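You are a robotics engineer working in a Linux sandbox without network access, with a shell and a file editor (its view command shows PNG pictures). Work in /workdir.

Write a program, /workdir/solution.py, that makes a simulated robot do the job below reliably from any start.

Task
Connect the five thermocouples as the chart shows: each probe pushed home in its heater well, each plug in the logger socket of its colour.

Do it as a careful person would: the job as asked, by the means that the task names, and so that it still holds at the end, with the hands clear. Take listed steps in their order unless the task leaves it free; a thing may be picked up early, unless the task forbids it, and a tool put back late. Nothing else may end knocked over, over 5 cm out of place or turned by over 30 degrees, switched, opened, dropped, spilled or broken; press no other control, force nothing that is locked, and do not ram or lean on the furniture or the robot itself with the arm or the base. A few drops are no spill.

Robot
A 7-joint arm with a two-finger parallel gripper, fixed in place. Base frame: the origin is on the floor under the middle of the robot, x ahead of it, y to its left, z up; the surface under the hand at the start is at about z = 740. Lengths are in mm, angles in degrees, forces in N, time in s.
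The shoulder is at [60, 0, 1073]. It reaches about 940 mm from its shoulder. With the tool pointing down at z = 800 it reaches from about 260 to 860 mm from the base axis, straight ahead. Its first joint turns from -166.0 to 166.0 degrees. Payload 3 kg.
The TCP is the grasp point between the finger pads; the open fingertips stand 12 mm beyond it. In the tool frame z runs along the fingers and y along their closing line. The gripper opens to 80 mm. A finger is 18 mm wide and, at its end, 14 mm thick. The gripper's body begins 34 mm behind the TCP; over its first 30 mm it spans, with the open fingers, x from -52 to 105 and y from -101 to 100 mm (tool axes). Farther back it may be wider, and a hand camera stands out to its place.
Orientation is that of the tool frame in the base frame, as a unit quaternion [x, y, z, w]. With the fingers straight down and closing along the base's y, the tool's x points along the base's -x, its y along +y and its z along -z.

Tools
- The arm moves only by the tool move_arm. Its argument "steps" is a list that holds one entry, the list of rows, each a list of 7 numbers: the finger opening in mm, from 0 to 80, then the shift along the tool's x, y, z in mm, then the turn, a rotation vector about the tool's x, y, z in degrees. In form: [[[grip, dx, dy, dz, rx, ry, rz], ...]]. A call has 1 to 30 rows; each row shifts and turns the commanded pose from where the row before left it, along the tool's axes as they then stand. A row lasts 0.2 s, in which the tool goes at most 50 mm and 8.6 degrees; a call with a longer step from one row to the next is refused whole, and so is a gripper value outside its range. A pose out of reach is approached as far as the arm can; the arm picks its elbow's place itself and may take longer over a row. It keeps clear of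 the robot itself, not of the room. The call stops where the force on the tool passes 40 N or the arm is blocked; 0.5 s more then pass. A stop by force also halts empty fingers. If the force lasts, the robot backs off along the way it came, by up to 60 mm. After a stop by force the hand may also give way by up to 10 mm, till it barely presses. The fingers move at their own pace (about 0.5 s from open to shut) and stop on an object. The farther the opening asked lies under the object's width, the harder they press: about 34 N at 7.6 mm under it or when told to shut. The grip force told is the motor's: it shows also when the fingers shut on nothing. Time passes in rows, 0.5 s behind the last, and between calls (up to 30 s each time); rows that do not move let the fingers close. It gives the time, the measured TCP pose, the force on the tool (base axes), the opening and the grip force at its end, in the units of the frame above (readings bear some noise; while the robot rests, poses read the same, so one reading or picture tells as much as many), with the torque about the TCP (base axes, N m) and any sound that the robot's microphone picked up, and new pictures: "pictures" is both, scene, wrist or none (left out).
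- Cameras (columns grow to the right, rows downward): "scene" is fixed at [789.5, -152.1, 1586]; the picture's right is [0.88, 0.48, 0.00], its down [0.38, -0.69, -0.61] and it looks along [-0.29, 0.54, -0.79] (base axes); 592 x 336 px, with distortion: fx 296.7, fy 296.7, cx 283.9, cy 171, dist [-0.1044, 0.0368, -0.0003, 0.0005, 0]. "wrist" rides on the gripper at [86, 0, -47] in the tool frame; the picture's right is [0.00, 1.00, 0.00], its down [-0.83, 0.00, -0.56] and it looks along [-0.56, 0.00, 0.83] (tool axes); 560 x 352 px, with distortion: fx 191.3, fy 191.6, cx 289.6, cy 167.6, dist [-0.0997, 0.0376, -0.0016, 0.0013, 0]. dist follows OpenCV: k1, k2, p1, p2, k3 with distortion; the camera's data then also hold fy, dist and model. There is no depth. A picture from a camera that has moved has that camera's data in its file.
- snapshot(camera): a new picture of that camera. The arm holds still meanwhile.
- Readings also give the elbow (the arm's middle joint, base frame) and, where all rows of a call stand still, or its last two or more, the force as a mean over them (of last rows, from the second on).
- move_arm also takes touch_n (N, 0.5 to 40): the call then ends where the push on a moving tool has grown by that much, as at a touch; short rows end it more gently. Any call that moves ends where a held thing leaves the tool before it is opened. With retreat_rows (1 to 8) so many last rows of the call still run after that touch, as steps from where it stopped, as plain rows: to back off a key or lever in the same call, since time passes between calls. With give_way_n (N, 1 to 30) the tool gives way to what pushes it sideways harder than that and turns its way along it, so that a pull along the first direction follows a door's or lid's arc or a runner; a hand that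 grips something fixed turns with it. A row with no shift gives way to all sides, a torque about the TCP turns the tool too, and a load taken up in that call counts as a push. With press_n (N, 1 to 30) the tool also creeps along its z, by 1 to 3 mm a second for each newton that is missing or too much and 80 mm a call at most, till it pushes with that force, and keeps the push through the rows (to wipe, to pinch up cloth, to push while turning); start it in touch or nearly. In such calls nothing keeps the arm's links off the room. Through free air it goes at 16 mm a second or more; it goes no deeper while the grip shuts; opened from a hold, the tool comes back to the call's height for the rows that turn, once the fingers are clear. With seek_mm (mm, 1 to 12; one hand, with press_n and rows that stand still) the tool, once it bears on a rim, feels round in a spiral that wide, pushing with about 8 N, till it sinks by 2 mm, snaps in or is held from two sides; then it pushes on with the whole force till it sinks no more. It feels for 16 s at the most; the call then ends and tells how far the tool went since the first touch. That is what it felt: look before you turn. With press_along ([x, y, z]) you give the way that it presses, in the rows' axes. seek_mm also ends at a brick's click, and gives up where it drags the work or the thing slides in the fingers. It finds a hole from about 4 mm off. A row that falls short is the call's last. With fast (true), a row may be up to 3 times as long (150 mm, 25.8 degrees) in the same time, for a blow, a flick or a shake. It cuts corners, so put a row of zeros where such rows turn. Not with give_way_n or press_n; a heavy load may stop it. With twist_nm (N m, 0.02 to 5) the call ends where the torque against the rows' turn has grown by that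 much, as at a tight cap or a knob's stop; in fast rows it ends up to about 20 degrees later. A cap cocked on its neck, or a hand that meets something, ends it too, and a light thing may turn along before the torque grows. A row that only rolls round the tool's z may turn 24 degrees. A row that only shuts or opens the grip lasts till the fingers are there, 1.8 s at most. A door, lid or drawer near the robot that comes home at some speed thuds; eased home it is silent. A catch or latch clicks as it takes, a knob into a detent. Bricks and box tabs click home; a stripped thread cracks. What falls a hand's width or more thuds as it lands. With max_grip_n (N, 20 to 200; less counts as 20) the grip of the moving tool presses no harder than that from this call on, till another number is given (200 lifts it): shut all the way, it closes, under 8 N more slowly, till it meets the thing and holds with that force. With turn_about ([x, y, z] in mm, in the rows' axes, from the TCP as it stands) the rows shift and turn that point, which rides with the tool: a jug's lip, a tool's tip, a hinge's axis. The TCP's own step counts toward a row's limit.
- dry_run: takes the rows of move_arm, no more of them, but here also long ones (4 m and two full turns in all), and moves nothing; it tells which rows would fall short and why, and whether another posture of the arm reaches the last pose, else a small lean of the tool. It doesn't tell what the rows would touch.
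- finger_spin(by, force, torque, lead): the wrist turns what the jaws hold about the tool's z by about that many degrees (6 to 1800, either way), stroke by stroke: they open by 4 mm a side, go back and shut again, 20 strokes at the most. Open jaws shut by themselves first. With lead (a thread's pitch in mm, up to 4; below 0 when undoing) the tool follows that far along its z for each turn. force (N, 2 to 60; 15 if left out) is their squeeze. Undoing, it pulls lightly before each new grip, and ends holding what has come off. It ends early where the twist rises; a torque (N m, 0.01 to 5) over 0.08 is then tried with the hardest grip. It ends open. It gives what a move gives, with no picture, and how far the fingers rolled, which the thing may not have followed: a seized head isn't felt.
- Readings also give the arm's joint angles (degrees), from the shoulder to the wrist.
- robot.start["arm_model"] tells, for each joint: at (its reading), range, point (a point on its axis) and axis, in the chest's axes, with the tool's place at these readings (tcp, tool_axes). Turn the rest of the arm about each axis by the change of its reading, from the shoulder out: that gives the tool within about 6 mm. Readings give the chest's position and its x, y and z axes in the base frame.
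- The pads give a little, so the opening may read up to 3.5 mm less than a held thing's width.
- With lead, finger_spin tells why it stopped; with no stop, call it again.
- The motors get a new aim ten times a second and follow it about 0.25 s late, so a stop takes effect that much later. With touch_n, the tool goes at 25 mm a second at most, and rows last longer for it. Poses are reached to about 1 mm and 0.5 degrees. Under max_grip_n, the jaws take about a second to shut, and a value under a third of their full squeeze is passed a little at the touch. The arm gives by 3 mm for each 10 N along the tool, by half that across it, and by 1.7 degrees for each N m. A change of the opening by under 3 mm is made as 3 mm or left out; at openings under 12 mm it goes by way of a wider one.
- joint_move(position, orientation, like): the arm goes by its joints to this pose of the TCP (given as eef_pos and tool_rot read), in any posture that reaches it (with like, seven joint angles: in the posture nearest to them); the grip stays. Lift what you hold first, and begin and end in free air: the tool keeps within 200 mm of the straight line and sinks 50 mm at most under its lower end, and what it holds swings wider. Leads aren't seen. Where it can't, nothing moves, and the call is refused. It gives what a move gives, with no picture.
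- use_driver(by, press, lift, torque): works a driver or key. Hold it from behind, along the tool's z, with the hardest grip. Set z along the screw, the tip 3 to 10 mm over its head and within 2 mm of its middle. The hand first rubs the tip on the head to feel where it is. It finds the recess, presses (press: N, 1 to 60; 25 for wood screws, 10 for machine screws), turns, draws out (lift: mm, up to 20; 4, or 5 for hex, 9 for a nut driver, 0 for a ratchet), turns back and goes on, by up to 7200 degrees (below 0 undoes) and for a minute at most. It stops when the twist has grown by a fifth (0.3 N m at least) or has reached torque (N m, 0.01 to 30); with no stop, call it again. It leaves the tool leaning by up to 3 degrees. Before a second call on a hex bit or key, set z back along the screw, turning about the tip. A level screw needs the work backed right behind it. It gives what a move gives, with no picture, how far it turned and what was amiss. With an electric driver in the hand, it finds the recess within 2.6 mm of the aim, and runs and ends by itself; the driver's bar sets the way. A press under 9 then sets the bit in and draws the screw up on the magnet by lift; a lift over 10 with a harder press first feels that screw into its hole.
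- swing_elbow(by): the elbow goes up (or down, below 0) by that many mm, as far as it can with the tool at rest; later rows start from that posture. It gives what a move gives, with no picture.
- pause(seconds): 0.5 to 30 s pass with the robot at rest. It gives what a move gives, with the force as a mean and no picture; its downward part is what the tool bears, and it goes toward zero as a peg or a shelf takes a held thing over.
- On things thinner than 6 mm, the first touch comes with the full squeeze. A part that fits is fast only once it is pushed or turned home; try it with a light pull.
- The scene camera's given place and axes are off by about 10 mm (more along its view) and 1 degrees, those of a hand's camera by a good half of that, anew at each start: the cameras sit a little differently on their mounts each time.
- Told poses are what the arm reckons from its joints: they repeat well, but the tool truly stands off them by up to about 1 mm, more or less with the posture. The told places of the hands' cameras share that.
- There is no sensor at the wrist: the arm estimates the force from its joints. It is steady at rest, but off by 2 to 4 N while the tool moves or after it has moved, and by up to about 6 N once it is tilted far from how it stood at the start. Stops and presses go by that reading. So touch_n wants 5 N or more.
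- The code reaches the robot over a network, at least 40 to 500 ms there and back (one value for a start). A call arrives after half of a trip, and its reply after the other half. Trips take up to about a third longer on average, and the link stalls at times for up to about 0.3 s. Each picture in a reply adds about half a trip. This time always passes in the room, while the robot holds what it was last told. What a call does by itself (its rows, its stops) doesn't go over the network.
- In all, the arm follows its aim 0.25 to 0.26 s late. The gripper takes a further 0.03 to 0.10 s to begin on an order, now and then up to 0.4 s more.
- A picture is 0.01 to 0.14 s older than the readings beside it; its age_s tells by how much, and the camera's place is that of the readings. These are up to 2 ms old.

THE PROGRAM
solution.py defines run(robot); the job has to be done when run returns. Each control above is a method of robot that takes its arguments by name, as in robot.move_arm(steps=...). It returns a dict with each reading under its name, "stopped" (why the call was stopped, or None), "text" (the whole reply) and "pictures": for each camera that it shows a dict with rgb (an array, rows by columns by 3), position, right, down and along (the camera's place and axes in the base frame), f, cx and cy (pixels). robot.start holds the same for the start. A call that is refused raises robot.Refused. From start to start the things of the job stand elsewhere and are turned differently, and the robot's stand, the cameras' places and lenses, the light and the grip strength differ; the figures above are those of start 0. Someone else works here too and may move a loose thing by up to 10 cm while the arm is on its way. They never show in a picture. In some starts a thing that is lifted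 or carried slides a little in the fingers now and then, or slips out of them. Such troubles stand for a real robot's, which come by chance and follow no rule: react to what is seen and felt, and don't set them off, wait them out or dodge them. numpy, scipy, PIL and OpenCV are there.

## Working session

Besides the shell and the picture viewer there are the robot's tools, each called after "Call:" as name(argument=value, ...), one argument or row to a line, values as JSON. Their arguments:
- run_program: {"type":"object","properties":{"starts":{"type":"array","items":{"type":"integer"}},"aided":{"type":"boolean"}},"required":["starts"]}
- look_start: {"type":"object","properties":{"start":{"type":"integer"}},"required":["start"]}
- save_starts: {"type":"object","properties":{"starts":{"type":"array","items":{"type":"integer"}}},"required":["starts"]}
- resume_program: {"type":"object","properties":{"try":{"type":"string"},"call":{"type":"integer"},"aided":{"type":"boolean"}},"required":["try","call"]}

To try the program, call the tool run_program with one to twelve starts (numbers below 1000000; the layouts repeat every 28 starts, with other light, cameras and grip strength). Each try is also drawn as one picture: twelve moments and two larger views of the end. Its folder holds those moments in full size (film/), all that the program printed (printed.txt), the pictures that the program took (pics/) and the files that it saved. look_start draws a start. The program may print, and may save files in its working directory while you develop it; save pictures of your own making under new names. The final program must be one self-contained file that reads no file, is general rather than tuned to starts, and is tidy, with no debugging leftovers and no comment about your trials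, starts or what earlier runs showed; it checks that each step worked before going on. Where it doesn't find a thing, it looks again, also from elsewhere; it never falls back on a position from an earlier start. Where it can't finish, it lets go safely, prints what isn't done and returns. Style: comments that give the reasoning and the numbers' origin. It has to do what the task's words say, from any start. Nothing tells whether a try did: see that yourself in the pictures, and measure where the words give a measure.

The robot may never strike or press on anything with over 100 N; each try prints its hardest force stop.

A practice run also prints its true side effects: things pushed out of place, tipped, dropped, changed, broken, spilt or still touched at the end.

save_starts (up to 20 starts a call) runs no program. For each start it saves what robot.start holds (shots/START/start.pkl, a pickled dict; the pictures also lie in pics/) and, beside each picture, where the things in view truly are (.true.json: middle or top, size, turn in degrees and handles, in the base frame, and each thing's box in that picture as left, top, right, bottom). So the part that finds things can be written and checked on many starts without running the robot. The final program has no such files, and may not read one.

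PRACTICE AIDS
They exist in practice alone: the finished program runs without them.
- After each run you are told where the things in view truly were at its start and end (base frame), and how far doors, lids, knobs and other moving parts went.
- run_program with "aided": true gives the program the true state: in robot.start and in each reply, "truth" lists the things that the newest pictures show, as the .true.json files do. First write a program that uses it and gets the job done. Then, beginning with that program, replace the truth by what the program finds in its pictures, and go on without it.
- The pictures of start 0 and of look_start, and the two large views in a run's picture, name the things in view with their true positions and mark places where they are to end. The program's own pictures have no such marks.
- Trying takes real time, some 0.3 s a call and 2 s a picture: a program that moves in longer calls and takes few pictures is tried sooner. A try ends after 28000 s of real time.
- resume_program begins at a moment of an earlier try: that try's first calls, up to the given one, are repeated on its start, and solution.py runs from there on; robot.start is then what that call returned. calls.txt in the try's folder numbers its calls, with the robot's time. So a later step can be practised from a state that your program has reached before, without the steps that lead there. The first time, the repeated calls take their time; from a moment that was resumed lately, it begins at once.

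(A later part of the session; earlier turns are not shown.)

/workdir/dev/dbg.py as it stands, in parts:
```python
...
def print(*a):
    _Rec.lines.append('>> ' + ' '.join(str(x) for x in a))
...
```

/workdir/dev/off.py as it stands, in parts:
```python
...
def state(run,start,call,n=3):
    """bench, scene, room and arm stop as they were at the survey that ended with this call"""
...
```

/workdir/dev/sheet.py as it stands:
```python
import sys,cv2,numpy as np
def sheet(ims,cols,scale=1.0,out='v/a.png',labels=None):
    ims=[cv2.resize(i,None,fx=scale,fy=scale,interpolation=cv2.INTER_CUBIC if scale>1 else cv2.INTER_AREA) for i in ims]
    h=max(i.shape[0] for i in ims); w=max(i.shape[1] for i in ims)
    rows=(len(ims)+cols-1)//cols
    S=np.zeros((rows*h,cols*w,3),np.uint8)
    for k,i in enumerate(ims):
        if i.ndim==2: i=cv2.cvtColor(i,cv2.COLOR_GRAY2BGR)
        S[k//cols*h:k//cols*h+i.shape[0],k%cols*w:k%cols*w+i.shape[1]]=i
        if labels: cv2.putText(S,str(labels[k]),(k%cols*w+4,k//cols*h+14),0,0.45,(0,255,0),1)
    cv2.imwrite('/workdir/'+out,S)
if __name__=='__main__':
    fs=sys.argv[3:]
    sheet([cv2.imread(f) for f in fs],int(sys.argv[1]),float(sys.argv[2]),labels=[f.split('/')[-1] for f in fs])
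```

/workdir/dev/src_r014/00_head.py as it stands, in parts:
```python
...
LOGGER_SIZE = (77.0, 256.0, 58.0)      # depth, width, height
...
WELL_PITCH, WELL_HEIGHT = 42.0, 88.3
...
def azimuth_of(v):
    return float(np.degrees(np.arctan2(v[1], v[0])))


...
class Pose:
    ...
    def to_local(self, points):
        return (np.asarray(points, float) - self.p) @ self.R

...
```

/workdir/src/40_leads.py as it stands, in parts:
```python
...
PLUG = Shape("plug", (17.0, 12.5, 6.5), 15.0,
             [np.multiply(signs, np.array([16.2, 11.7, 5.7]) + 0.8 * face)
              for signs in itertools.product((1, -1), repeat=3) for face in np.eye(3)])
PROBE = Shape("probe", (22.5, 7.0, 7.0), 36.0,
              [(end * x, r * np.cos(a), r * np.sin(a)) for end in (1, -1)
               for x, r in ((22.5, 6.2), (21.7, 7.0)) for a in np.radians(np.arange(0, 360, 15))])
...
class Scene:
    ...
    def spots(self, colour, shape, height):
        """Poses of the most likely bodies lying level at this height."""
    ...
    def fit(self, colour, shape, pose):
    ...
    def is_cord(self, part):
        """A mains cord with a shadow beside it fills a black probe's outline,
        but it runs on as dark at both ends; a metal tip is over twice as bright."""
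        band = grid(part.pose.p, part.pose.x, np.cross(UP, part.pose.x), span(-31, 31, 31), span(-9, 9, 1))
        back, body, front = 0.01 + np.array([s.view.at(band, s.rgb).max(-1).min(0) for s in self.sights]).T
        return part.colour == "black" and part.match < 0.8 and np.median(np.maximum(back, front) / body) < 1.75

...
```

```bash
cd /workdir && cat dev/build.sh dev/dbg.py dev/off.py dev/ed.py dev/sm.sh dev/tr.sh dev/t11.py dev/mp.py dev/t15.py dev/t8.py dev/t9.py dev/zoom.py dev/fin.py; ls; ls dev; ls tries 2>/dev/null | tail -30
```

```text
#!/bin/sh
cd /workdir && cat src/*.py $@ dev/dbg.py > solution.py && python3 -m py_compile solution.py && rm -rf __pycache__


# ---- development wrapper: records every call
import pickle as _pk, time as _tm, traceback as _tb
class _Rec:
    def __init__(s, robot):
        s._r = robot; s.start = robot.start; s.Refused = robot.Refused; s.log = [('start', {}, robot.start)]; s.t0 = _tm.time()
    def __getattr__(s, name):
        f = getattr(s._r, name)
        def call(**kw):
            t = _tm.time(); rep = f(**kw); s.log.append((name, kw, rep)); n = len(s.log) - 1
            o = {k: v for k, v in kw.items() if k != 'steps' and v != 'none'}
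            if name == 'dry_run': s.lines.append('%d dry %s' % (n, rep['text'][:150]))
            elif 'eef_pos' in rep:
                s.lines.append('%d %s n=%d %s t=%.1f real=%.0f p=%s F=%s w=%.1f q=%s %s %s' % (n, name, len(kw.get('steps', [[]])[0]), o, rep['clock'], _tm.time() - s.t0, rep['eef_pos'], rep['wrist_force'], rep['gripper_width'], [int(q) for q in rep['joint angles']], rep.get('heard') or '', (rep['stopped'] or '')[:70]))
            return rep
        return call
    lines = []
_print = print
def print(*a):
    _Rec.lines.append('>> ' + ' '.join(str(x) for x in a))
debug = print
PICTURES = "both"
def truly(arm, part, held=False):
    """offset of the true part from this one, in its axes"""
    T = [t for t in (arm.reply.get('truth') or []) if part.shape.name in t['name']]
    if not T: return ''
    if held: part = Part(part.colour, part.shape, arm.pose @ part.pose)
    mid = part.pose.at((part.shape.nose - RELIEF) / 2, 0, 0)
    t = min(T, key=lambda t: np.linalg.norm(t['centre'] - mid))
    return 'T%s y%s t%s' % (((t['centre'] - mid) @ part.pose.R).round().astype(int), t.get('yaw'), t.get('tilt'))
_run = run
def run(robot):
    rec = _Rec(robot)
    try:
        _run(rec)
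    except Exception:
        _Rec.lines.append(_tb.format_exc()); _print('CRASH', _tb.format_exc()[-300:])
    finally:
        for _, _, rep in rec.log:
            for p in (rep.get('pictures') or {}).values():
                if 'rgb' in p: p['png'] = cv2.imencode('.png', p.pop('rgb'))[1]
        _pk.dump(rec.log, open('log.pkl', 'wb'))
        open('trace.txt', 'w').write('\n'.join(_Rec.lines) + '\n')
        _print((['']+[l for l in _Rec.lines if l.startswith('>>')])[-1][:200], 'real %.0f' % (_tm.time() - rec.t0))
import sys,pickle,glob,json,time
sys.path.insert(0,'/workdir/dev')
from sheet import sheet
for _f in sorted(glob.glob('/workdir/src/*.py')): exec(compile(open(_f).read(),_f,'exec'))
def load(run,start='*'):
    L=pickle.load(open(glob.glob(f'/workdir/runs/{int(run):03d}_start{start}/log.pkl')[0],'rb'))
    for _,_,rep in L:
        for p in (rep.get('pictures') or {}).values():
            if 'png' in p: p['rgb']=cv2.imdecode(p['png'],1)
    return L
def wview(rep,mount=None):
    return View(rep['pictures']['wrist'],mount,Pose(rep['eef_pos'],Rotation.from_quat(rep['tool_rot']).as_matrix()),rep['gripper_width'])
def bgr(a): return np.uint8(np.clip(a,0,255))[...,::-1].copy()
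class Replay:
    """Feeds logged replies back, to rebuild Arm and Bench offline."""
    class Refused(Exception): pass
    def __init__(s,L): s.L=L; s.start=L[0][2]; s.i=0
    def __getattr__(s,name):
        def call(**kw):
            s.i+=1; assert s.L[s.i][0]==name,(s.i,name,s.L[s.i][0]); return s.L[s.i][2]
        return call
def bench_of(run,start):
    import os,types
    f=f'/workdir/dev/cache/b{run}_{start}.pkl'; L=load(run,start)
    if not os.path.exists(f):
        arm=Arm(Replay(L)); b=Bench(arm)
        pickle.dump({k:(v.p,v.R) if isinstance(v,Pose) else v for k,v in dict(logger=b.logger,heater=b.heater,chart=b.chart,socket_of=b.socket_of,well_of=b.well_of,mount=arm.mount).items()},open(f,'wb'))
    d=pickle.load(open(f,'rb'))
    return L,types.SimpleNamespace(**{k:Pose(*v) if isinstance(v,tuple) else v for k,v in d.items()})
BGR=dict(black=(0,255,0),yellow=(0,255,255),orange=(0,128,255),blue=(255,128,0),purple=(255,0,200))
def paint(s):
    im=np.zeros(s.rgb.shape)
    for c,e in s.looks.items(): im+=np.nan_to_num(e)[...,None]*BGR[c]
    im+=np.isnan(s.looks['black'])[...,None]*40+np.isnan(s.looks['blue'])[...,None]*40
    return np.uint8(np.clip(im,0,255))
def draw(s,parts=(),cables=(),k=2):
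    im=cv2.resize(bgr(s.view.rgb),None,fx=k,fy=k,interpolation=cv2.INTER_CUBIC)
    P=lambda q:np.int32(np.round(((np.clip(q,-999,1999)+.5)*k-.5)*8))
    for p in parts:
        if p is None: continue
        cv2.polylines(im,[P(s.outline(p.shape,p.pose)[1])],True,(0,255,0),1,cv2.LINE_AA,3)
        cv2.polylines(im,[P(s.view.pixels(p.pose.to_world([[p.shape.half[0],0,0],[p.shape.half[0]+p.shape.nose,0,0]])))],False,(0,0,255),1,cv2.LINE_AA,3)
    for c in cables:
        for q in P(s.view.pixels(c)): cv2.circle(im,tuple(map(int,q)),8,(255,255,255),-1,cv2.LINE_AA,3)
    return im
def debug(*a): pass
def truly(*a): return ''
PICTURES='wrist'
def pose_of(r): return Pose(r['eef_pos'],Rotation.from_quat(r['tool_rot']).as_matrix())
def state(run,start,call,n=3):
    """bench, scene, room and arm stop as they were at the survey that ended with this call"""
    import re
    L,b=bench_of(run,start)
    idx=[i for i in range(call+1) if (L[i][2].get('pictures') or {}).get('wrist') and not (i+1<=call and L[i+1][0]=='joint_move')][-n:]
    sc=Scene([Sight(wview(L[i][2],b.mount),b) for i in idx],b); room=Room(b); k=None; c=0
    for l in open(glob.glob(f'/workdir/runs/{int(run):03d}_start{start}/trace.txt')[0]):
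        if l[0].isdigit(): c=int(l.split()[0])
        if c>call: break
        if l.startswith('>> =='): w=l.split(); k=(w[2],PLUG if w[3]=='plug' else PROBE)
        if l.startswith('>> pushed') and 'snap' in l: room.seated[k]=room.seat(*k)
    for key in itertools.product(COLOURS,(PLUG,PROBE)):
        if key not in room.seated:
            p=sc.find(*key)
            if p: room.loose[key]=p
    P=pose_of(L[idx[-1]][2])
    return L,b,sc,room,(P,winding(P)),room.loose.get(k)
def ed(path,*pairs):
    import glob
    p=glob.glob('/workdir/src/'+path+'*')[0] if not path.startswith('/') else path
    s=open(p).read()
    for a,b in zip(pairs[::2],pairs[1::2]):
        assert s.count(a)==1,(s.count(a),a)
        s=s.replace(a,b)
    open(p,'w').write(s)
#!/bin/sh
# short summary of a run: only steps and troubles
for d in /workdir/runs/$1*; do [ -n "$2" ] && [ "${d##*_start}" != "$2" ] && continue; printf "\n--- ${d##*/}"; awk '/^[0-9]+ /{n=$1} /^>>/{ if ($2=="entered") e++; else if ($2=="==") {sub(/ y[-0-9.]* t90/,""); sub(/ free 200.0/,""); printf "\n%d %s", n, substr($0,7,100)} else if ($2=="pushed") {printf " | e%d %s", e, ($NF=="snap")?"snap":"NOSNAP"; e=0} else if ($2=="out") printf " out %s",$3; else if ($2!="held" && $2!="hover" && $2!="outward") printf " | %d %s", n, substr($0,4,90)}' $d/trace.txt | sed 's/  */ /g; s/\. / /g; s/\.\]/]/g; s/\[ /[/g; s/ T\[-*[012] -*[012] -*[012]\]//; s/\.0 / /g'; done; echo
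#!/bin/sh
# tr.sh RUN_DIR_PREFIX [from to] : prints only notes and stops, or a range of calls
f=$(ls -d /workdir/runs/$1*)/trace.txt
if [ -z "$2" ]; then awk '/^[0-9]+ /{n=$1} /^>>/{print n, substr($0,4,170)} /stopped|Error|Trouble/{ if ($0 !~ /changed by/ && $0 !~ /^>>/) print substr($0,1,230)}' $f
else awk -v a=$2 -v b=$3 '/^[0-9]+ /{n=$1} n>=a && n<=b' $f | sed "s/move_arm //; s/'pictures': //; s/ real=[0-9]*//" | cut -c1-200; fi
from off import *
# rectified top views (logger frame) from the last high wrist picture: t11.py RUN V0 V1 COLS start:call ...
ims=[];lab=[];k=None; v0,v1,cols=map(int,sys.argv[2:5])
for a in sys.argv[5:]:
    st,c=map(int,a.split(':'))
    if k!=st: L,b=bench_of(int(sys.argv[1]),st); k=st
    while not ((L[c][2].get('pictures') or {}).get('wrist') and L[c][2]['pictures']['wrist']['position'][2]>1030): c-=1
    v=wview(L[c][2],b.mount); fr=b.logger; s=(v1-v0)*cols/1600
    ims.append(bgr(v.at(grid(fr.at(0,0,6),-fr.y,-fr.x,span(-v1,-v0,s),span(-240,230,s))))); lab.append(f'{st}:{c}')
sheet(ims,cols,1,labels=lab)
from off import *
# mp.py RUN COLS SCALE start:call[s] ...
run,cols,k=sys.argv[1],int(sys.argv[2]),float(sys.argv[3]); ims=[]; Ls={}
for a in sys.argv[4:]:
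    st,c=a.split(':'); L=Ls.get(st) or Ls.setdefault(st,pickle.load(open(glob.glob(f'/workdir/runs/{int(run):03d}_start{st}/log.pkl')[0],'rb')))
    cam='scene' if c.endswith('s') else 'wrist'; i=int(c.rstrip('s'))
    while not (L[i][2].get('pictures') or {}).get(cam): i-=1
    im=cv2.imdecode(L[i][2]['pictures'][cam]['png'],1)[...,::-1].copy(); im=cv2.resize(im,(int(560*k),int(352*k)),interpolation=cv2.INTER_CUBIC)
    cv2.putText(im,f'{st}:{i}',(4,16),0,.55,(0,0,255),2); ims.append(im)
    if len(Ls)>2: Ls={st:L}
while len(ims)%cols: ims.append(ims[0]*0)
cv2.imwrite('/workdir/v/a.png',np.vstack([np.hstack(ims[i:i+cols]) for i in range(0,len(ims),cols)]))
from off import *
import types
# feasibility of plug grasps on all layouts, from the true places
LG=pickle.load(open('loggers.pkl','rb')); _,b0=bench_of(14,0)
for st in range(28):
    T=[t for c in('scene','wrist') for t in json.load(open(glob.glob(f'/workdir/shots/{st}/pics/*{c}.true.json')[0]))['things']]
    if st<12: b=bench_of(14,st)[1]
    else:
        lg=upright(LG[st,'wrist'][0],45); rel=b0.logger.inverse()
        b=types.SimpleNamespace(logger=lg,heater=lg@rel@b0.heater,chart=lg@rel@b0.chart,socket_of=b0.socket_of,well_of=b0.well_of)
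    room=Room(b); c=None
    for t in T:
        if 'lead' in t['name']: c=t['name'].split()[0]
        elif 'thermocouple' in t['name']:
            sh=PLUG if 'plug' in t['name'] else PROBE; P=upright(t['centre'],t['yaw']+90)
            room.loose.setdefault((c,sh),Part(c,sh,P.shifted(-P.x*(sh.nose-RELIEF)/2+UP*(740+sh.half[2]-P.p[2]))))
    out=[]
    for (c,sh),p in room.loose.items():
        if sh is PLUG and not list(room.grasps(working_grasps,p)):
            G=list(room.grasps(moving_grasps,p)); u,v,_=b.logger.to_local(p.pose.p)
            out.append('%s(%d,%d,%d):%s'%(c,u,v,azimuth_of(p.pose.x)-45,[(int(g.width),round(angle_between(g.pose.z,-UP))) for g in G[:2]]))
    print(st,len(room.loose),*out)
# perception against truth on logged surveys: t8.py RUN STRIDE [colours]
from off import *
from multiprocessing import Pool
np.set_printoptions(suppress=True)
run=int(sys.argv[1]); stride=int(sys.argv[2]); cols=sys.argv[3:] or COLOURS
def truth(r):
    out={};c=None
    for t in r.get('truth') or []:
        if 'lead' in t['name']: c=t['name'].split()[0]
        elif 'thermocouple' in t['name'] and c: out.setdefault((c,PLUG if 'plug' in t['name'] else PROBE),t)
    return out
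def one(d):
    st=d.split('start')[1]; L,b=bench_of(run,st); calls=[];out=[];done=set()
    for l in open(d+'/trace.txt'):
        if l[0].isdigit(): c=int(l.split()[0])
        if l.startswith('>> =='): calls.append(c)
    for call in calls[::stride]:
        idx=[i for i in range(call+1) if (L[i][2].get('pictures') or {}).get('wrist') and L[i+1][0]!='joint_move'][-3:]
        sc=None; T=truth(L[idx[0]][2]); eye=np.array(L[call][2]['pictures']['wrist']['position'])+b.logger.x*110
        for (c,sh),t in T.items():
            key=(c,sh.name,tuple(t['centre']))
            if c not in cols or t['centre'][2] in(776,837) or np.linalg.norm((t['centre']-eye)[:2])>170 or key in done: continue
            done.add(key)
            sc=sc or Scene([Sight(wview(L[i][2],b.mount),b) for i in idx],b)
            p=sc.find(c,sh); tag=f"{st}:{call} {c} {sh.name} {b.logger.to_local(t['centre']).round()} t{t['tilt']}"
            if p is None: out.append((tag,None)); continue
            dd=p.pose.at((sh.nose-RELIEF)/2,0,0)-t['centre']
            out.append((tag,[np.linalg.norm(dd[:2]),dd[2],wrap(azimuth_of(p.pose.x)-90-t['yaw'])*(sh is PLUG),p.match,sc.imprint(p) if sh is PLUG else 0,sc.imprint(p.reversed()) if sh is PLUG else 0,sc.free_length(p)]))
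    return out
R=sum(Pool(2).map(one,sorted(glob.glob(f'/workdir/runs/{run:03d}_*')),1),[])
good=[]
for tag,e in R:
    if e is None or e[0]>4 or abs(e[2])>6 or e[6]<200: print(tag,None if e is None else np.round(e,2))
    else: good.append((tag,e))
for c in cols:
    for sh in('plug','probe'):
        E=np.array([e for t,e in good if c+' '+sh in t]); print(c,sh,len(E),'xy %.1f z %.1f+-%.1f yaw %.1f match min %.2f'%(E[:,0].mean(),E[:,1].mean(),E[:,1].std(),E[:,2].std(),E[:,3].min()),E[:,4].min().round(2),E[:,5].max().round(2))
from off import *
for a in sys.argv[1:]:
    run,st,call=map(int,a.split(':'))
    L,b,sc,room,here,p=state(run,st,call)
    print(a,p.colour,p.shape.name,b.logger.to_local(p.pose.p).round(),round(azimuth_of(p.pose.x)-45),'free',sc.free_length(p),'imp',round(sc.imprint(p),2))
    t=time.time()
    print('  direct',len(list(room.grasps(working_grasps,p,sc))))
    for g,pull,laid in itertools.islice(room.tows(p,sc),3):
        print('  tow',b.logger.to_local(g.pose.p).round(),(pull@b.logger.R).round(),'->',b.logger.to_local(laid.pose.p).round(),round(wrap(azimuth_of(laid.pose.x)-45)),room.handy(laid,room.solids(p)))
    print('  %.1fs'%(time.time()-t))
# zoom.py RUN start:call:u:v ... : three survey views + evidence around a place
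from off import *
ims=[];lab=[]
for a in sys.argv[2:]:
    st,c,u,v=map(int,a.split(':')); L,b,sc,room,here,p=state(int(sys.argv[1]),st,c)
    for s,f in [(s,lambda s:draw(s,room.loose.values(),[],3)) for s in sc.sights]+[(sc.sights[1],lambda s:cv2.resize(bgr(s.view.rgb),None,fx=3,fy=3,interpolation=cv2.INTER_CUBIC))]+[(s,lambda s:cv2.resize(paint(s),None,fx=3,fy=3)) for s in sc.sights[1:]]:
        x,y=s.view.pixels(b.logger.at(u,v,6))*3
        ims.append(cv2.getRectSubPix(f(s),(240,200),(float(x),float(y)))); lab.append(a if s is sc.sights[0] else '')
sheet(ims,6,1,labels=lab)
from off import *
ims=[];lab=[]
for st in sys.argv[2:]:
    L=load(sys.argv[1],st)
    R=[r for n,k,r in L if (r.get('pictures') or {}).get('wrist')]
    for r,(y0,y1) in ((R[-5],(60,290)),(R[-2],(10,240))):
        ims.append(cv2.resize(bgr(r['pictures']['wrist']['rgb'])[y0:y1,90:420][::-1,::-1],None,fx=1.2,fy=1.2,interpolation=cv2.INTER_CUBIC)); lab.append(st)
sheet(ims,4,1,labels=lab)
dev
pics
runs
shots
solution.py
src
start0
v
ba.pkl
ba2.pkl
build.sh
cache
dbg.py
e1.py
e2.py
e3.py
ed.py
fin.py
ins.py
lib0.py
loggers.pkl
m1.py
m2.py
m3.py
m4.py
m5.py
m6.py
main1.py
main2.py
mp.py
off.py
pic.py
sheet.py
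sm.sh
src_r014
t1.py
t10.py
t11.py
t12.py
t13.py
t14.py
t15.py
t2.py
t3.py
t4.py
t5.py
t6.py
t7.py
t8.py
t9.py
tr.sh
x1.py
zoom.py
```

```bash
cd /workdir/dev && ./sm.sh 018 6 | cut -c1-260; ./sm.sh 018 4 | cut -c1-260; ./sm.sh 018 8 | cut -c1-260
```

```text
--- 018_start6
21 black plug [-0 189 6] 17 0.84 | 25 shift [-100 100 6] 0 w 34.0
38 black plug [-99 99 6] 14 0.82 | e1 snap
54 purple plug [54 -179 6] 12 0.87 | 58 shift [-80 -140 6] 0 w 34.0
71 purple plug [-79 -139 6] 21 0.89 | e1 snap
87 orange plug [159 214 6] -17 0.9 | 88 shift [140 320 6] 0 w 34.0
101 orange plug [154 321 6] 12 0.89 | e1 NOSNAP | e0 snap
119 blue plug [178 375 6] -8 0.86 | e1 snap
137 yellow plug [204 -265 6] -13 0.89 | e1 snap
154 yellow probe [85 -254 7] -37 0.91 | 158 shift [-100 -220 7] 0 w 14.0
173 yellow probe [-99 -219 7] -45 0.91 | e1 snap out -0.25
191 blue probe [87 328 7] 52 0.91 | e1 snap out 0.0
209 orange probe [103 211 7] 41 0.91 | 213 shift [-60 200 7] -45 w 14.0
228 orange probe [-58 200 7] 33 0.91 | 232 shift [-100 220 7] 0 w 14.0
245 orange probe [-99 218 7] 50 0.91 | e1 snap out -0.25
263 purple probe [55 -212 7] -18 0.92 | 267 shift [60 -280 7] 0 w 14.0
281 purple probe [58 -279 7] -20 0.91 | e1 snap out 0.0
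319 black probe [217 -118 7] 111 0.52 T[47 64 90] y139 t0 | 319 black probe: there is no way to take it
324 black probe [217 -117 7] 111 0.52 T[46 63 90] y139 t0 | 324 black probe: there is no way to take it
329 black probe [217 -119 7] 110 0.51 free 4 T[47 64 90] y139 t0 | 329 black probe: there is no way to take it
334 black probe [218 -121 7] 109 0.51 free 5 T[49 66 90] y139 t0 | 334 black probe: there is no way to take it
339 black probe [217 -117 7] 113 0.53 T[49 61 90] y139 t0 | 339 black probe: there is no way to take it
344 black probe [218 -120 7] 110 0.52 T[48 65 90] y139 t0 | 344 black probe: there is no way to take it
349 black probe [215 -121 12] 112 0.54 T[58 59 78] y139 t0 | 349 black probe: there is no way to take it | 357 seated 9 {}

--- 018_start4
21 black plug [155 192 7] -7 0.74 | 23 shift [-80 140 6] 15 w 34.0
36 black plug [-79 132 7] -15 0.8 | e1 snap
52 purple plug [-33 -195 7] -13 0.86 | e1 snap
68 orange plug [43 288 7] -13 0.9 | e1 snap
84 blue plug [55 371 7] 55 0.88 free 147 | 88 shift [100 320 6] 0 w 34.0
103 blue plug [100 321 7] 49 0.87 free 145 | e1 snap
119 yellow plug [127 -327 7] 39 0.89 | 123 shift [80 -300 6] 0 w 25.0
136 yellow plug [80 -298 7] 42 0.89 | e3 snap
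161 yellow probe [37 -258 7] -44 0.9 | 165 shift [-100 -240 7] -15 w 14.0
178 yellow probe [-99 -237 7] -63 0.9 | e1 snap out -0.25
196 blue probe [-12 295 7] 66 0.89 | e1 snap out -0.5
214 orange probe [-27 160 18] 80 0.9 T[-1 -3 -4] y-153 t78 | 218 shift [-120 260 7] 0 w 14 | 219 orange probe: it is no longer where it was seen
224 orange probe [-26 160 16] 80 0.89 y-153 t78 | 228 shift [-120 260 7] 0 w 14 | 229 orange probe: it is no longer where it was seen
234 orange probe [-26 160 16] 80 0.88 y-153 t78 | 238 shift [-120 260 7] 0 w 14 | 239 orange probe: it is no longer where it was seen
244 orange probe [-26 159 16] 80 0.89 y-153 t78 | 248 shift [-120 260 7] 0 w 14 | 249 orange probe: it is no longer where it was seen
254 orange probe [-26 159 16] 80 0.88 y-153 t78 | 258 shift [-120 260 7] 0 w 14 | 259 orange probe: it is no longer where it was seen
264 orange probe [-26 160 16] 80 0.89 y-153 t78 | 268 shift [-120 260 7] 0 w 14 | 269 orange probe: it is no longer where it was seen
274 orange probe [-26 159 16] 80 0.88 y-153 t78 | 278 shift [-120 260 7] 0 w 14 | 279 orange probe: it is no longer where it was seen
284 purple probe [-35 -171 7] -36 0.91 | 288 shift [-100 -180 7] 15 w 14.0
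301 purple probe [-98 -179 7] -21 0.91 | e1 snap out -0.5
319 black probe [145 229 7] 14 0.87 | 323 shift [140 280 7] 0 w 14.0
336 black probe [138 279 7] 15 0.87 | e1 snap out 0 | 358 seated 9 {}

--- 018_start8
21 black plug [-9 190 6] -11 0.82 | e1 NOSNAP | e0 snap
38 blue plug [235 247 6] 35 0.87 | 39 tow [146 243 12] [-60 -2 0]
50 blue plug [176 248 6] 37 0.81 | 51 tow [80 247 12] [-86 -51 0]
62 blue plug [88 187 6] 34 0.66 | 62 blue plug: there is no way to take it
67 blue plug [88 188 6] 34 0.67 | 68 tow [4 192 12] [-99 -12 0]
79 blue plug [-16 146 6] 14 0.64 | 81 shift [-120 100 6] 0 w 34.0
94 blue plug [-117 97 6] -7 0.86 | e1 NOSNAP | e0 snap
111 purple plug [153 -213 6] 6 0.87 | 115 shift [140 -320 6] 0 w 34.0
128 purple plug [143 -318 6] -8 0.85 | e1 snap
144 yellow plug [-6 -285 6] 27 0.89 | e1 NOSNAP | e0 snap
161 yellow probe [-12 -269 7] -64 0.9 | e1 snap out 0.0
181 purple probe [149 -254 7] -10 0.91 | e8 snap out 0.75
225 orange plug [-83 228 6] -34 0.75 | 229 shift [0 240 6] 0 w 34.0
242 orange plug [-2 238 6] -31 0.87 y-75 t84 | e3 NOSNAP | e0 NOSNAP | 261 orange plug: it did not snap home | 264 while laying it back: the fingers did not get all the way down
269 orange plug [0 246 12] -21 0.84 free 112 y-64 t81 | 323 orange plug: its hole was not found | 323 while laying it back: there is no free way for the hand
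331 orange plug [-47 -90 6] -48 0.87 | 334 shift [-120 -80 6] 30 w 34.0
349 orange plug [-119 -81 6] -27 0.89 | e16 NOSNAP | e0 snap
366 orange probe [-48 247 7] 44 0.9 | 370 shift [-120 100 7] -45 w 14.0
383 orange probe [-120 104 10] 6 0.91 y-41 t95 | e1 NOSNAP | e0 NOSNAP | 399 orange probe: it did not snap home
411 orange probe [-127 109 13] 22 0.71 free 0 y-23 t91 | 415 shift [-120 0 7] 0 w 14.0
428 orange probe [-126 -4 11] 12 0.75 y150 t96 | 436 shift [-120 -40 7] 0 w 14.0
459 orange probe [-103 219 7] -168 0.89 | e1 snap out 0.0
475 blue probe [-1 140 7] 64 0.87 | 476 tow [-59 143 12] [-120 6 0] | 510 blue probe: it is nowhere to be seen | 530 blue probe: it is nowhere to be seen | 555 blue probe: it is nowhere to be seen | 578 blue probe: it is nowhere to be seen | 601 blue probe: it
629 black probe [216 -117 7] 112 0.51 T[84 48 90] y135 t0 | 629 black probe: there is no way to take it
634 black probe [217 -116 4] 113 0.5 T[84 47 93] y135 t0 | 634 black probe: there is no way to take it
639 black probe [263 -211 4] -62 0.68 T[-222 -35 92] y135 t0 | 639 black probe: there is no way to take it
644 black probe [217 -116 7] 127 0.52 T[93 22 90] y135 t0 | 644 black probe: there is no way to take it
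649 black probe [213 -122 14] 113 0.52 T[97 42 70] y135 t0 | 649 black probe: there is no way to take it
654 black probe [216 -118 7] 111 0.53 T[84 48 90] y135 t0 | 654 black probe: there is no way to take it
659 black probe [213 -121 15] 113 0.54 T[96 42 71] y135 t0 | 659 black probe: there is no way to take it | 667 seated 8 {}
```

```bash
cd /workdir/dev && ./tr.sh 018_start6 294 325 | cut -c1-150
```

```text
294 n=22 {'both', 'touch_n': 22} t=909.4 p=[531.9, 492.8, 855.2] F=[-0.8, 2.3, 1.3] w=12.6 q=[73, 46, -37, 116, -39, -30, 54] snap stopped in row 22: 
>> pushed -0.1 [-1.3  2.2  1.1] snap
295 n=1 {} t=911.1 p=[531.9, 492.7, 855.3] F=[-1.8, 2.5, 0.9] w=22.7 q=[73, 45, -37, 116, -39, -29, 54]  
296 n=7 {'both'} t=913.4 p=[503.9, 464.4, 893.2] F=[-0.5, 1.8, 0.0] w=22.7 q=[77, 36, -41, 126, -40, -29, 51]  
>> out 0.0 T[0 0 0] y136.0 t0
297 n=12 {'wrist'} t=917.6 p=[290.8, 381.6, 1002.8] F=[-1.1, 0.3, 1.4] w=80.0 q=[29, -14, 29, 143, 8, 49, 7]  
298 n=7 {'wrist'} t=920.4 p=[313.3, 501.1, 942.2] F=[-0.7, 0.2, 1.4] w=80.0 q=[31, 14, 32, 123, -10, 45, 25]  
299 n=6 {'wrist'} t=922.9 p=[383.7, 401.3, 943.5] F=[0.1, -0.1, 1.0] w=80.0 q=[22, 5, 29, 132, -4, 42, 9]  
300 n=7 {'wrist'} t=927.0 p=[398.1, 299.8, 1002.7] F=[-0.3, -0.5, 0.9] w=80.0 q=[18, -12, 23, 142, 6, 49, -8]  
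301 n=7 {'wrist'} t=929.7 p=[419.4, 420.0, 942.8] F=[0.0, -0.1, -0.1] w=80.0 q=[22, 11, 27, 125, -8, 44, 9]  
302 n=6 {'wrist'} t=932.1 p=[490.6, 320.5, 943.6] F=[-1.6, 0.5, 0.9] w=80.0 q=[13, 8, 23, 128, -5, 43, -4]  
303 n=12 {'wrist'} t=937.3 p=[242.8, 540.4, 1004.0] F=[-1.8, -0.1, -0.1] w=80.0 q=[33, 10, 39, 118, -7, 53, 31]  
304 joint_move n=0 {'position': [242.64572291889166, 540.056757750362, 1003.0], 'orientation': [-0.38270148454757996, 0.923872054845842, 0.0, 0.0], 'l
305 n=2 {'wrist'} t=941.0 p=[242.6, 539.9, 1003.0] F=[-1.7, 0.5, 0.1] w=80.0 q=[71, 7, 0, 119, 0, 53, 26]  
306 n=7 {'wrist'} t=943.7 p=[264.4, 660.4, 942.6] F=[-2.7, -0.2, 0.1] w=80.0 q=[72, 32, 0, 91, 0, 56, 27]  
307 n=6 {'wrist'} t=946.1 p=[333.9, 560.6, 943.3] F=[-1.6, 0.2, 1.0] w=80.0 q=[65, 21, -1, 109, 1, 49, 18]  
308 n=16 {'wrist'} t=952.0 p=[639.2, 144.6, 1004.5] F=[-1.0, 0.0, 1.1] w=80.0 q=[35, 13, -22, 112, 5, 55, -35]  
309 n=7 {'wrist'} t=954.7 p=[758.9, 166.0, 943.1] F=[-1.4, -0.2, 1.1] w=80.0 q=[28, 39, -20, 82, 14, 60, -39]  
310 n=6 {'wrist'} t=957.1 p=[659.7, 236.3, 943.2] F=[-0.2, 0.2, 1.6] w=80.0 q=[38, 25, -19, 104, 10, 51, -30]  
311 n=19 {'wrist'} t=963.8 p=[193.1, 716.5, 1000.7] F=[-0.8, -0.2, 0.3] w=80.0 q=[79, 36, 0, 75, 0, 67, 34]  
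312 n=5 {'wrist'} t=966.1 p=[199.9, 758.2, 943.4] F=[-1.1, -0.1, -0.4] w=80.0 q=[80, 50, -1, 60, 1, 69, 33]  
313 n=5 {'wrist'} t=968.3 p=[285.3, 737.5, 943.0] F=[-1.1, -0.4, 1.2] w=80.0 q=[74, 50, -2, 60, 1, 69, 27]  
314 n=23 {'wrist'} t=975.6 p=[816.5, 94.6, 999.4] F=[-1.5, -0.3, 1.0] w=80.0 q=[16, 46, -16, 61, 12, 74, -42]  
315 n=5 {'wrist'} t=977.9 p=[826.8, 101.2, 943.2] F=[-2.4, -0.2, 0.6] w=80.0 q=[16, 51, -15, 59, 12, 70, -43]  
316 n=5 {'wrist'} t=980.1 p=[816.5, 182.1, 942.9] F=[-1.3, -0.9, 0.7] w=80.0 q=[21, 53, -14, 57, 11, 70, -35]  
317 n=10 {'wrist'} t=983.9 p=[639.4, 367.3, 1002.2] F=[-0.3, -1.2, 1.6] w=80.0 q=[43, 28, -13, 90, 7, 62, -17]  
318 n=7 {'wrist'} t=986.5 p=[733.9, 373.9, 942.4] F=[-1.6, 0.9, 1.7] w=80.0 q=[35, 50, -11, 60, 9, 69, -19]  
319 n=6 {'wrist'} t=989.1 p=[661.1, 460.3, 943.2] F=[0.6, 0.1, 0.2] w=80.0 q=[45, 46, -12, 67, 10, 66, -12]  
>> == black probe [ 217. -118.    7.] 111 0.52 free 200.0 T[47 64 90] y139.0 t0
>> black probe: there is no way to take it
320 n=1 {} t=991.3 p=[661.1, 460.4, 943.2] F=[0.8, 0.0, 0.1] w=80.0 q=[45, 46, -12, 67, 10, 66, -12]  
321 n=7 {'both'} t=993.5 p=[660.8, 459.5, 998.1] F=[-0.9, -1.0, -0.5] w=80.0 q=[45, 44, -12, 63, 9, 72, -11]  
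322 n=6 {'wrist'} t=996.1 p=[635.3, 370.1, 1003.0] F=[-0.4, 0.1, 1.1] w=80.0 q=[44, 27, -14, 90, 7, 62, -16]  
323 n=7 {'wrist'} t=998.8 p=[737.3, 382.4, 943.2] F=[-1.2, -0.1, 1.0] w=80.0 q=[37, 53, -13, 57, 11, 71, -19]  
324 n=6 {'wrist'} t=1001.2 p=[656.0, 461.1, 943.4] F=[-0.2, 0.1, 0.2] w=80.0 q=[45, 45, -12, 69, 9, 65, -12]  
>> == black probe [ 217. -117.    7.] 111 0.52 free 200.0 T[46 63 90] y139.0 t0
>> black probe: there is no way to take it
325 n=1 {} t=1003.4 p=[656.0, 461.1, 943.5] F=[-0.3, -0.1, 0.3] w=80.0 q=[45, 45, -12, 69, 9, 65, -12]  
```

```bash
cd /workdir/dev && cat > t16.py <<'E'
from off import *
np.set_printoptions(suppress=True)
# why a part is or is not found: t16.py run:start:call colour shape
for a in sys.argv[3:]:
    run,st,call=map(int,a.split(':')); c=sys.argv[1]; sh=PLUG if sys.argv[2]=='plug' else PROBE
    L,b,sc,room,here,p=state(run,st,call); other=PROBE if sh is PLUG else PLUG
    print(a)
    for floor in (0.0, LOGGER_SIZE[2], WELL_HEIGHT, 20.0, 41.0):
        for pose in sc.spots(c,sh,floor+sh.half[2]):
            q=sc.fit(c,sh,pose)
            if q.match>.3: print(' ',floor,b.logger.to_local(pose.p).round(),'->',b.logger.to_local(q.pose.p).round(),round(azimuth_of(q.pose.x)-45),'m %.2f'%q.match,'cord',sc.is_cord(q),'other %.2f'%sc.fit(c,other,q.pose).match)
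E
python3 t16.py black probe 18:6:299 18:6:302 18:6:319; rm -f ../v/a.png; python3 zoom.py 18 6:299:-8:136 6:302:-8:136 6:319:217:-118
```

```text
18:6:299
  0.0 [-18. 132.   7.] -> [-18. 132.   7.] 19 m 0.68 cord True other 0.47
  0.0 [ -0. 136.   7.] -> [ -7. 136.   7.] 18 m 0.53 cord True other 0.47
  0.0 [-36. 126.   7.] -> [-21. 131.   7.] 19 m 0.64 cord True other 0.42
  0.0 [248. 208.   7.] -> [250. 204.   1.] 37 m 0.48 cord True other 0.30
  0.0 [142. 160.   7.] -> [141. 156.   7.] 3 m 0.66 cord True other 0.58
  0.0 [236. 194.   7.] -> [234. 191.  -0.] 38 m 0.42 cord True other 0.28
  0.0 [262. 220.   7.] -> [272. 223.   7.] 37 m 0.43 cord True other 0.29
  20.0 [-26. 132.  27.] -> [-18. 132.   7.] 19 m 0.68 cord True other 0.47
  20.0 [-26.  54.  27.] -> [-23.  57.  27.] 75 m 0.39 cord False other 0.40
  20.0 [-26.  34.  27.] -> [-26.  35.  28.] 89 m 0.37 cord True other 0.34
  20.0 [-30.  52.  27.] -> [-28.  55.  36.] 34 m 0.38 cord False other 0.27
  20.0 [ -8. 138.  27.] -> [ -5. 136.  15.] 13 m 0.49 cord True other 0.39
  20.0 [216. 202.  27.] -> [220. 201.  26.] 25 m 0.46 cord True other 0.22
  41.0 [-36.  48.  48.] -> [-32.  40.  41.] 82 m 0.33 cord True other 0.32
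  41.0 [-38.  58.  48.] -> [-30.  60.  45.] 37 m 0.42 cord False other 0.38
  41.0 [-34. 124.  48.] -> [-34. 124.  45.] 20 m 0.30 cord True other 0.33
18:6:302
  0.0 [-18. 132.   7.] -> [-18. 132.   7.] 18 m 0.69 cord True other 0.55
  0.0 [ 242. -180.    7.] -> [ 241. -172.    2.] 130 m 0.43 cord False other 0.21
  0.0 [-36. 126.   7.] -> [-22. 131.   7.] 18 m 0.63 cord True other 0.48
  0.0 [ 250. -200.    7.] -> [ 254. -207.   12.] 113 m 0.38 cord True other 0.31
  0.0 [144. 160.   7.] -> [148. 155.   7.] -177 m 0.46 cord True other 0.30
  0.0 [170. 160.   7.] -> [162. 157.   7.] 5 m 0.53 cord True other 0.34
  0.0 [ 304. -248.    7.] -> [ 302. -245.    4.] -207 m 0.32 cord True other 0.21
  0.0 [248. 206.   7.] -> [260. 212.   7.] 42 m 0.41 cord True other 0.27
  20.0 [-28. 122.  27.] -> [-18. 132.   7.] 18 m 0.69 cord True other 0.55
  20.0 [ 216. -176.   27.] -> [ 221. -174.   28.] 129 m 0.37 cord True other 0.28
  20.0 [154. 152.  27.] -> [153. 152.  19.] 5 m 0.49 cord True other 0.36
  20.0 [-22.  56.  27.] -> [-25.  57.  29.] 88 m 0.32 cord False other 0.35
  20.0 [-46. 116.  27.] -> [-46. 118.  18.] 32 m 0.44 cord False other 0.27
  20.0 [186. 166.  27.] -> [191. 173.  27.] 30 m 0.40 cord True other 0.24
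  20.0 [-28. -34.  27.] -> [-28. -29.  32.] 54 m 0.33 cord True other 0.24
  41.0 [ 186. -164.   48.] -> [ 191. -165.   49.] 110 m 0.35 cord True other 0.29
  41.0 [-42.  54.  48.] -> [-36.  57.  52.] 19 m 0.33 cord False other 0.27
  41.0 [-40. 112.  48.] -> [-37. 113.  47.] 11 m 0.34 cord True other 0.33
18:6:319
  0.0 [286. 232.   7.] -> [286. 232.   2.] 28 m 0.41 cord True other 0.26
  0.0 [304. 240.   7.] -> [305. 240.   2.] 20 m 0.39 cord True other 0.30
  0.0 [220. 174.   7.] -> [220. 174.   2.] 33 m 0.33 cord False other 0.20
  0.0 [ 220. -118.    7.] -> [ 217. -118.    7.] 111 m 0.52 cord False other 0.44
  0.0 [322. 244.   7.] -> [327. 247.   3.] 14 m 0.45 cord True other 0.41
  0.0 [270. 222.   7.] -> [276. 226.   2.] 34 m 0.40 cord True other 0.24
  0.0 [ 230. -144.    7.] -> [ 230. -138.   -2.] 116 m 0.41 cord True other 0.34
  0.0 [ 236. -162.    7.] -> [ 235. -164.    2.] 111 m 0.39 cord True other 0.28
  20.0 [ 210. -122.   27.] -> [ 216. -122.   11.] 112 m 0.53 cord False other 0.44
  20.0 [ 204. -104.   27.] -> [ 209. -108.   14.] 120 m 0.49 cord False other 0.46
  20.0 [ 218. -140.   27.] -> [ 224. -137.    7.] 107 m 0.43 cord True other 0.35
```

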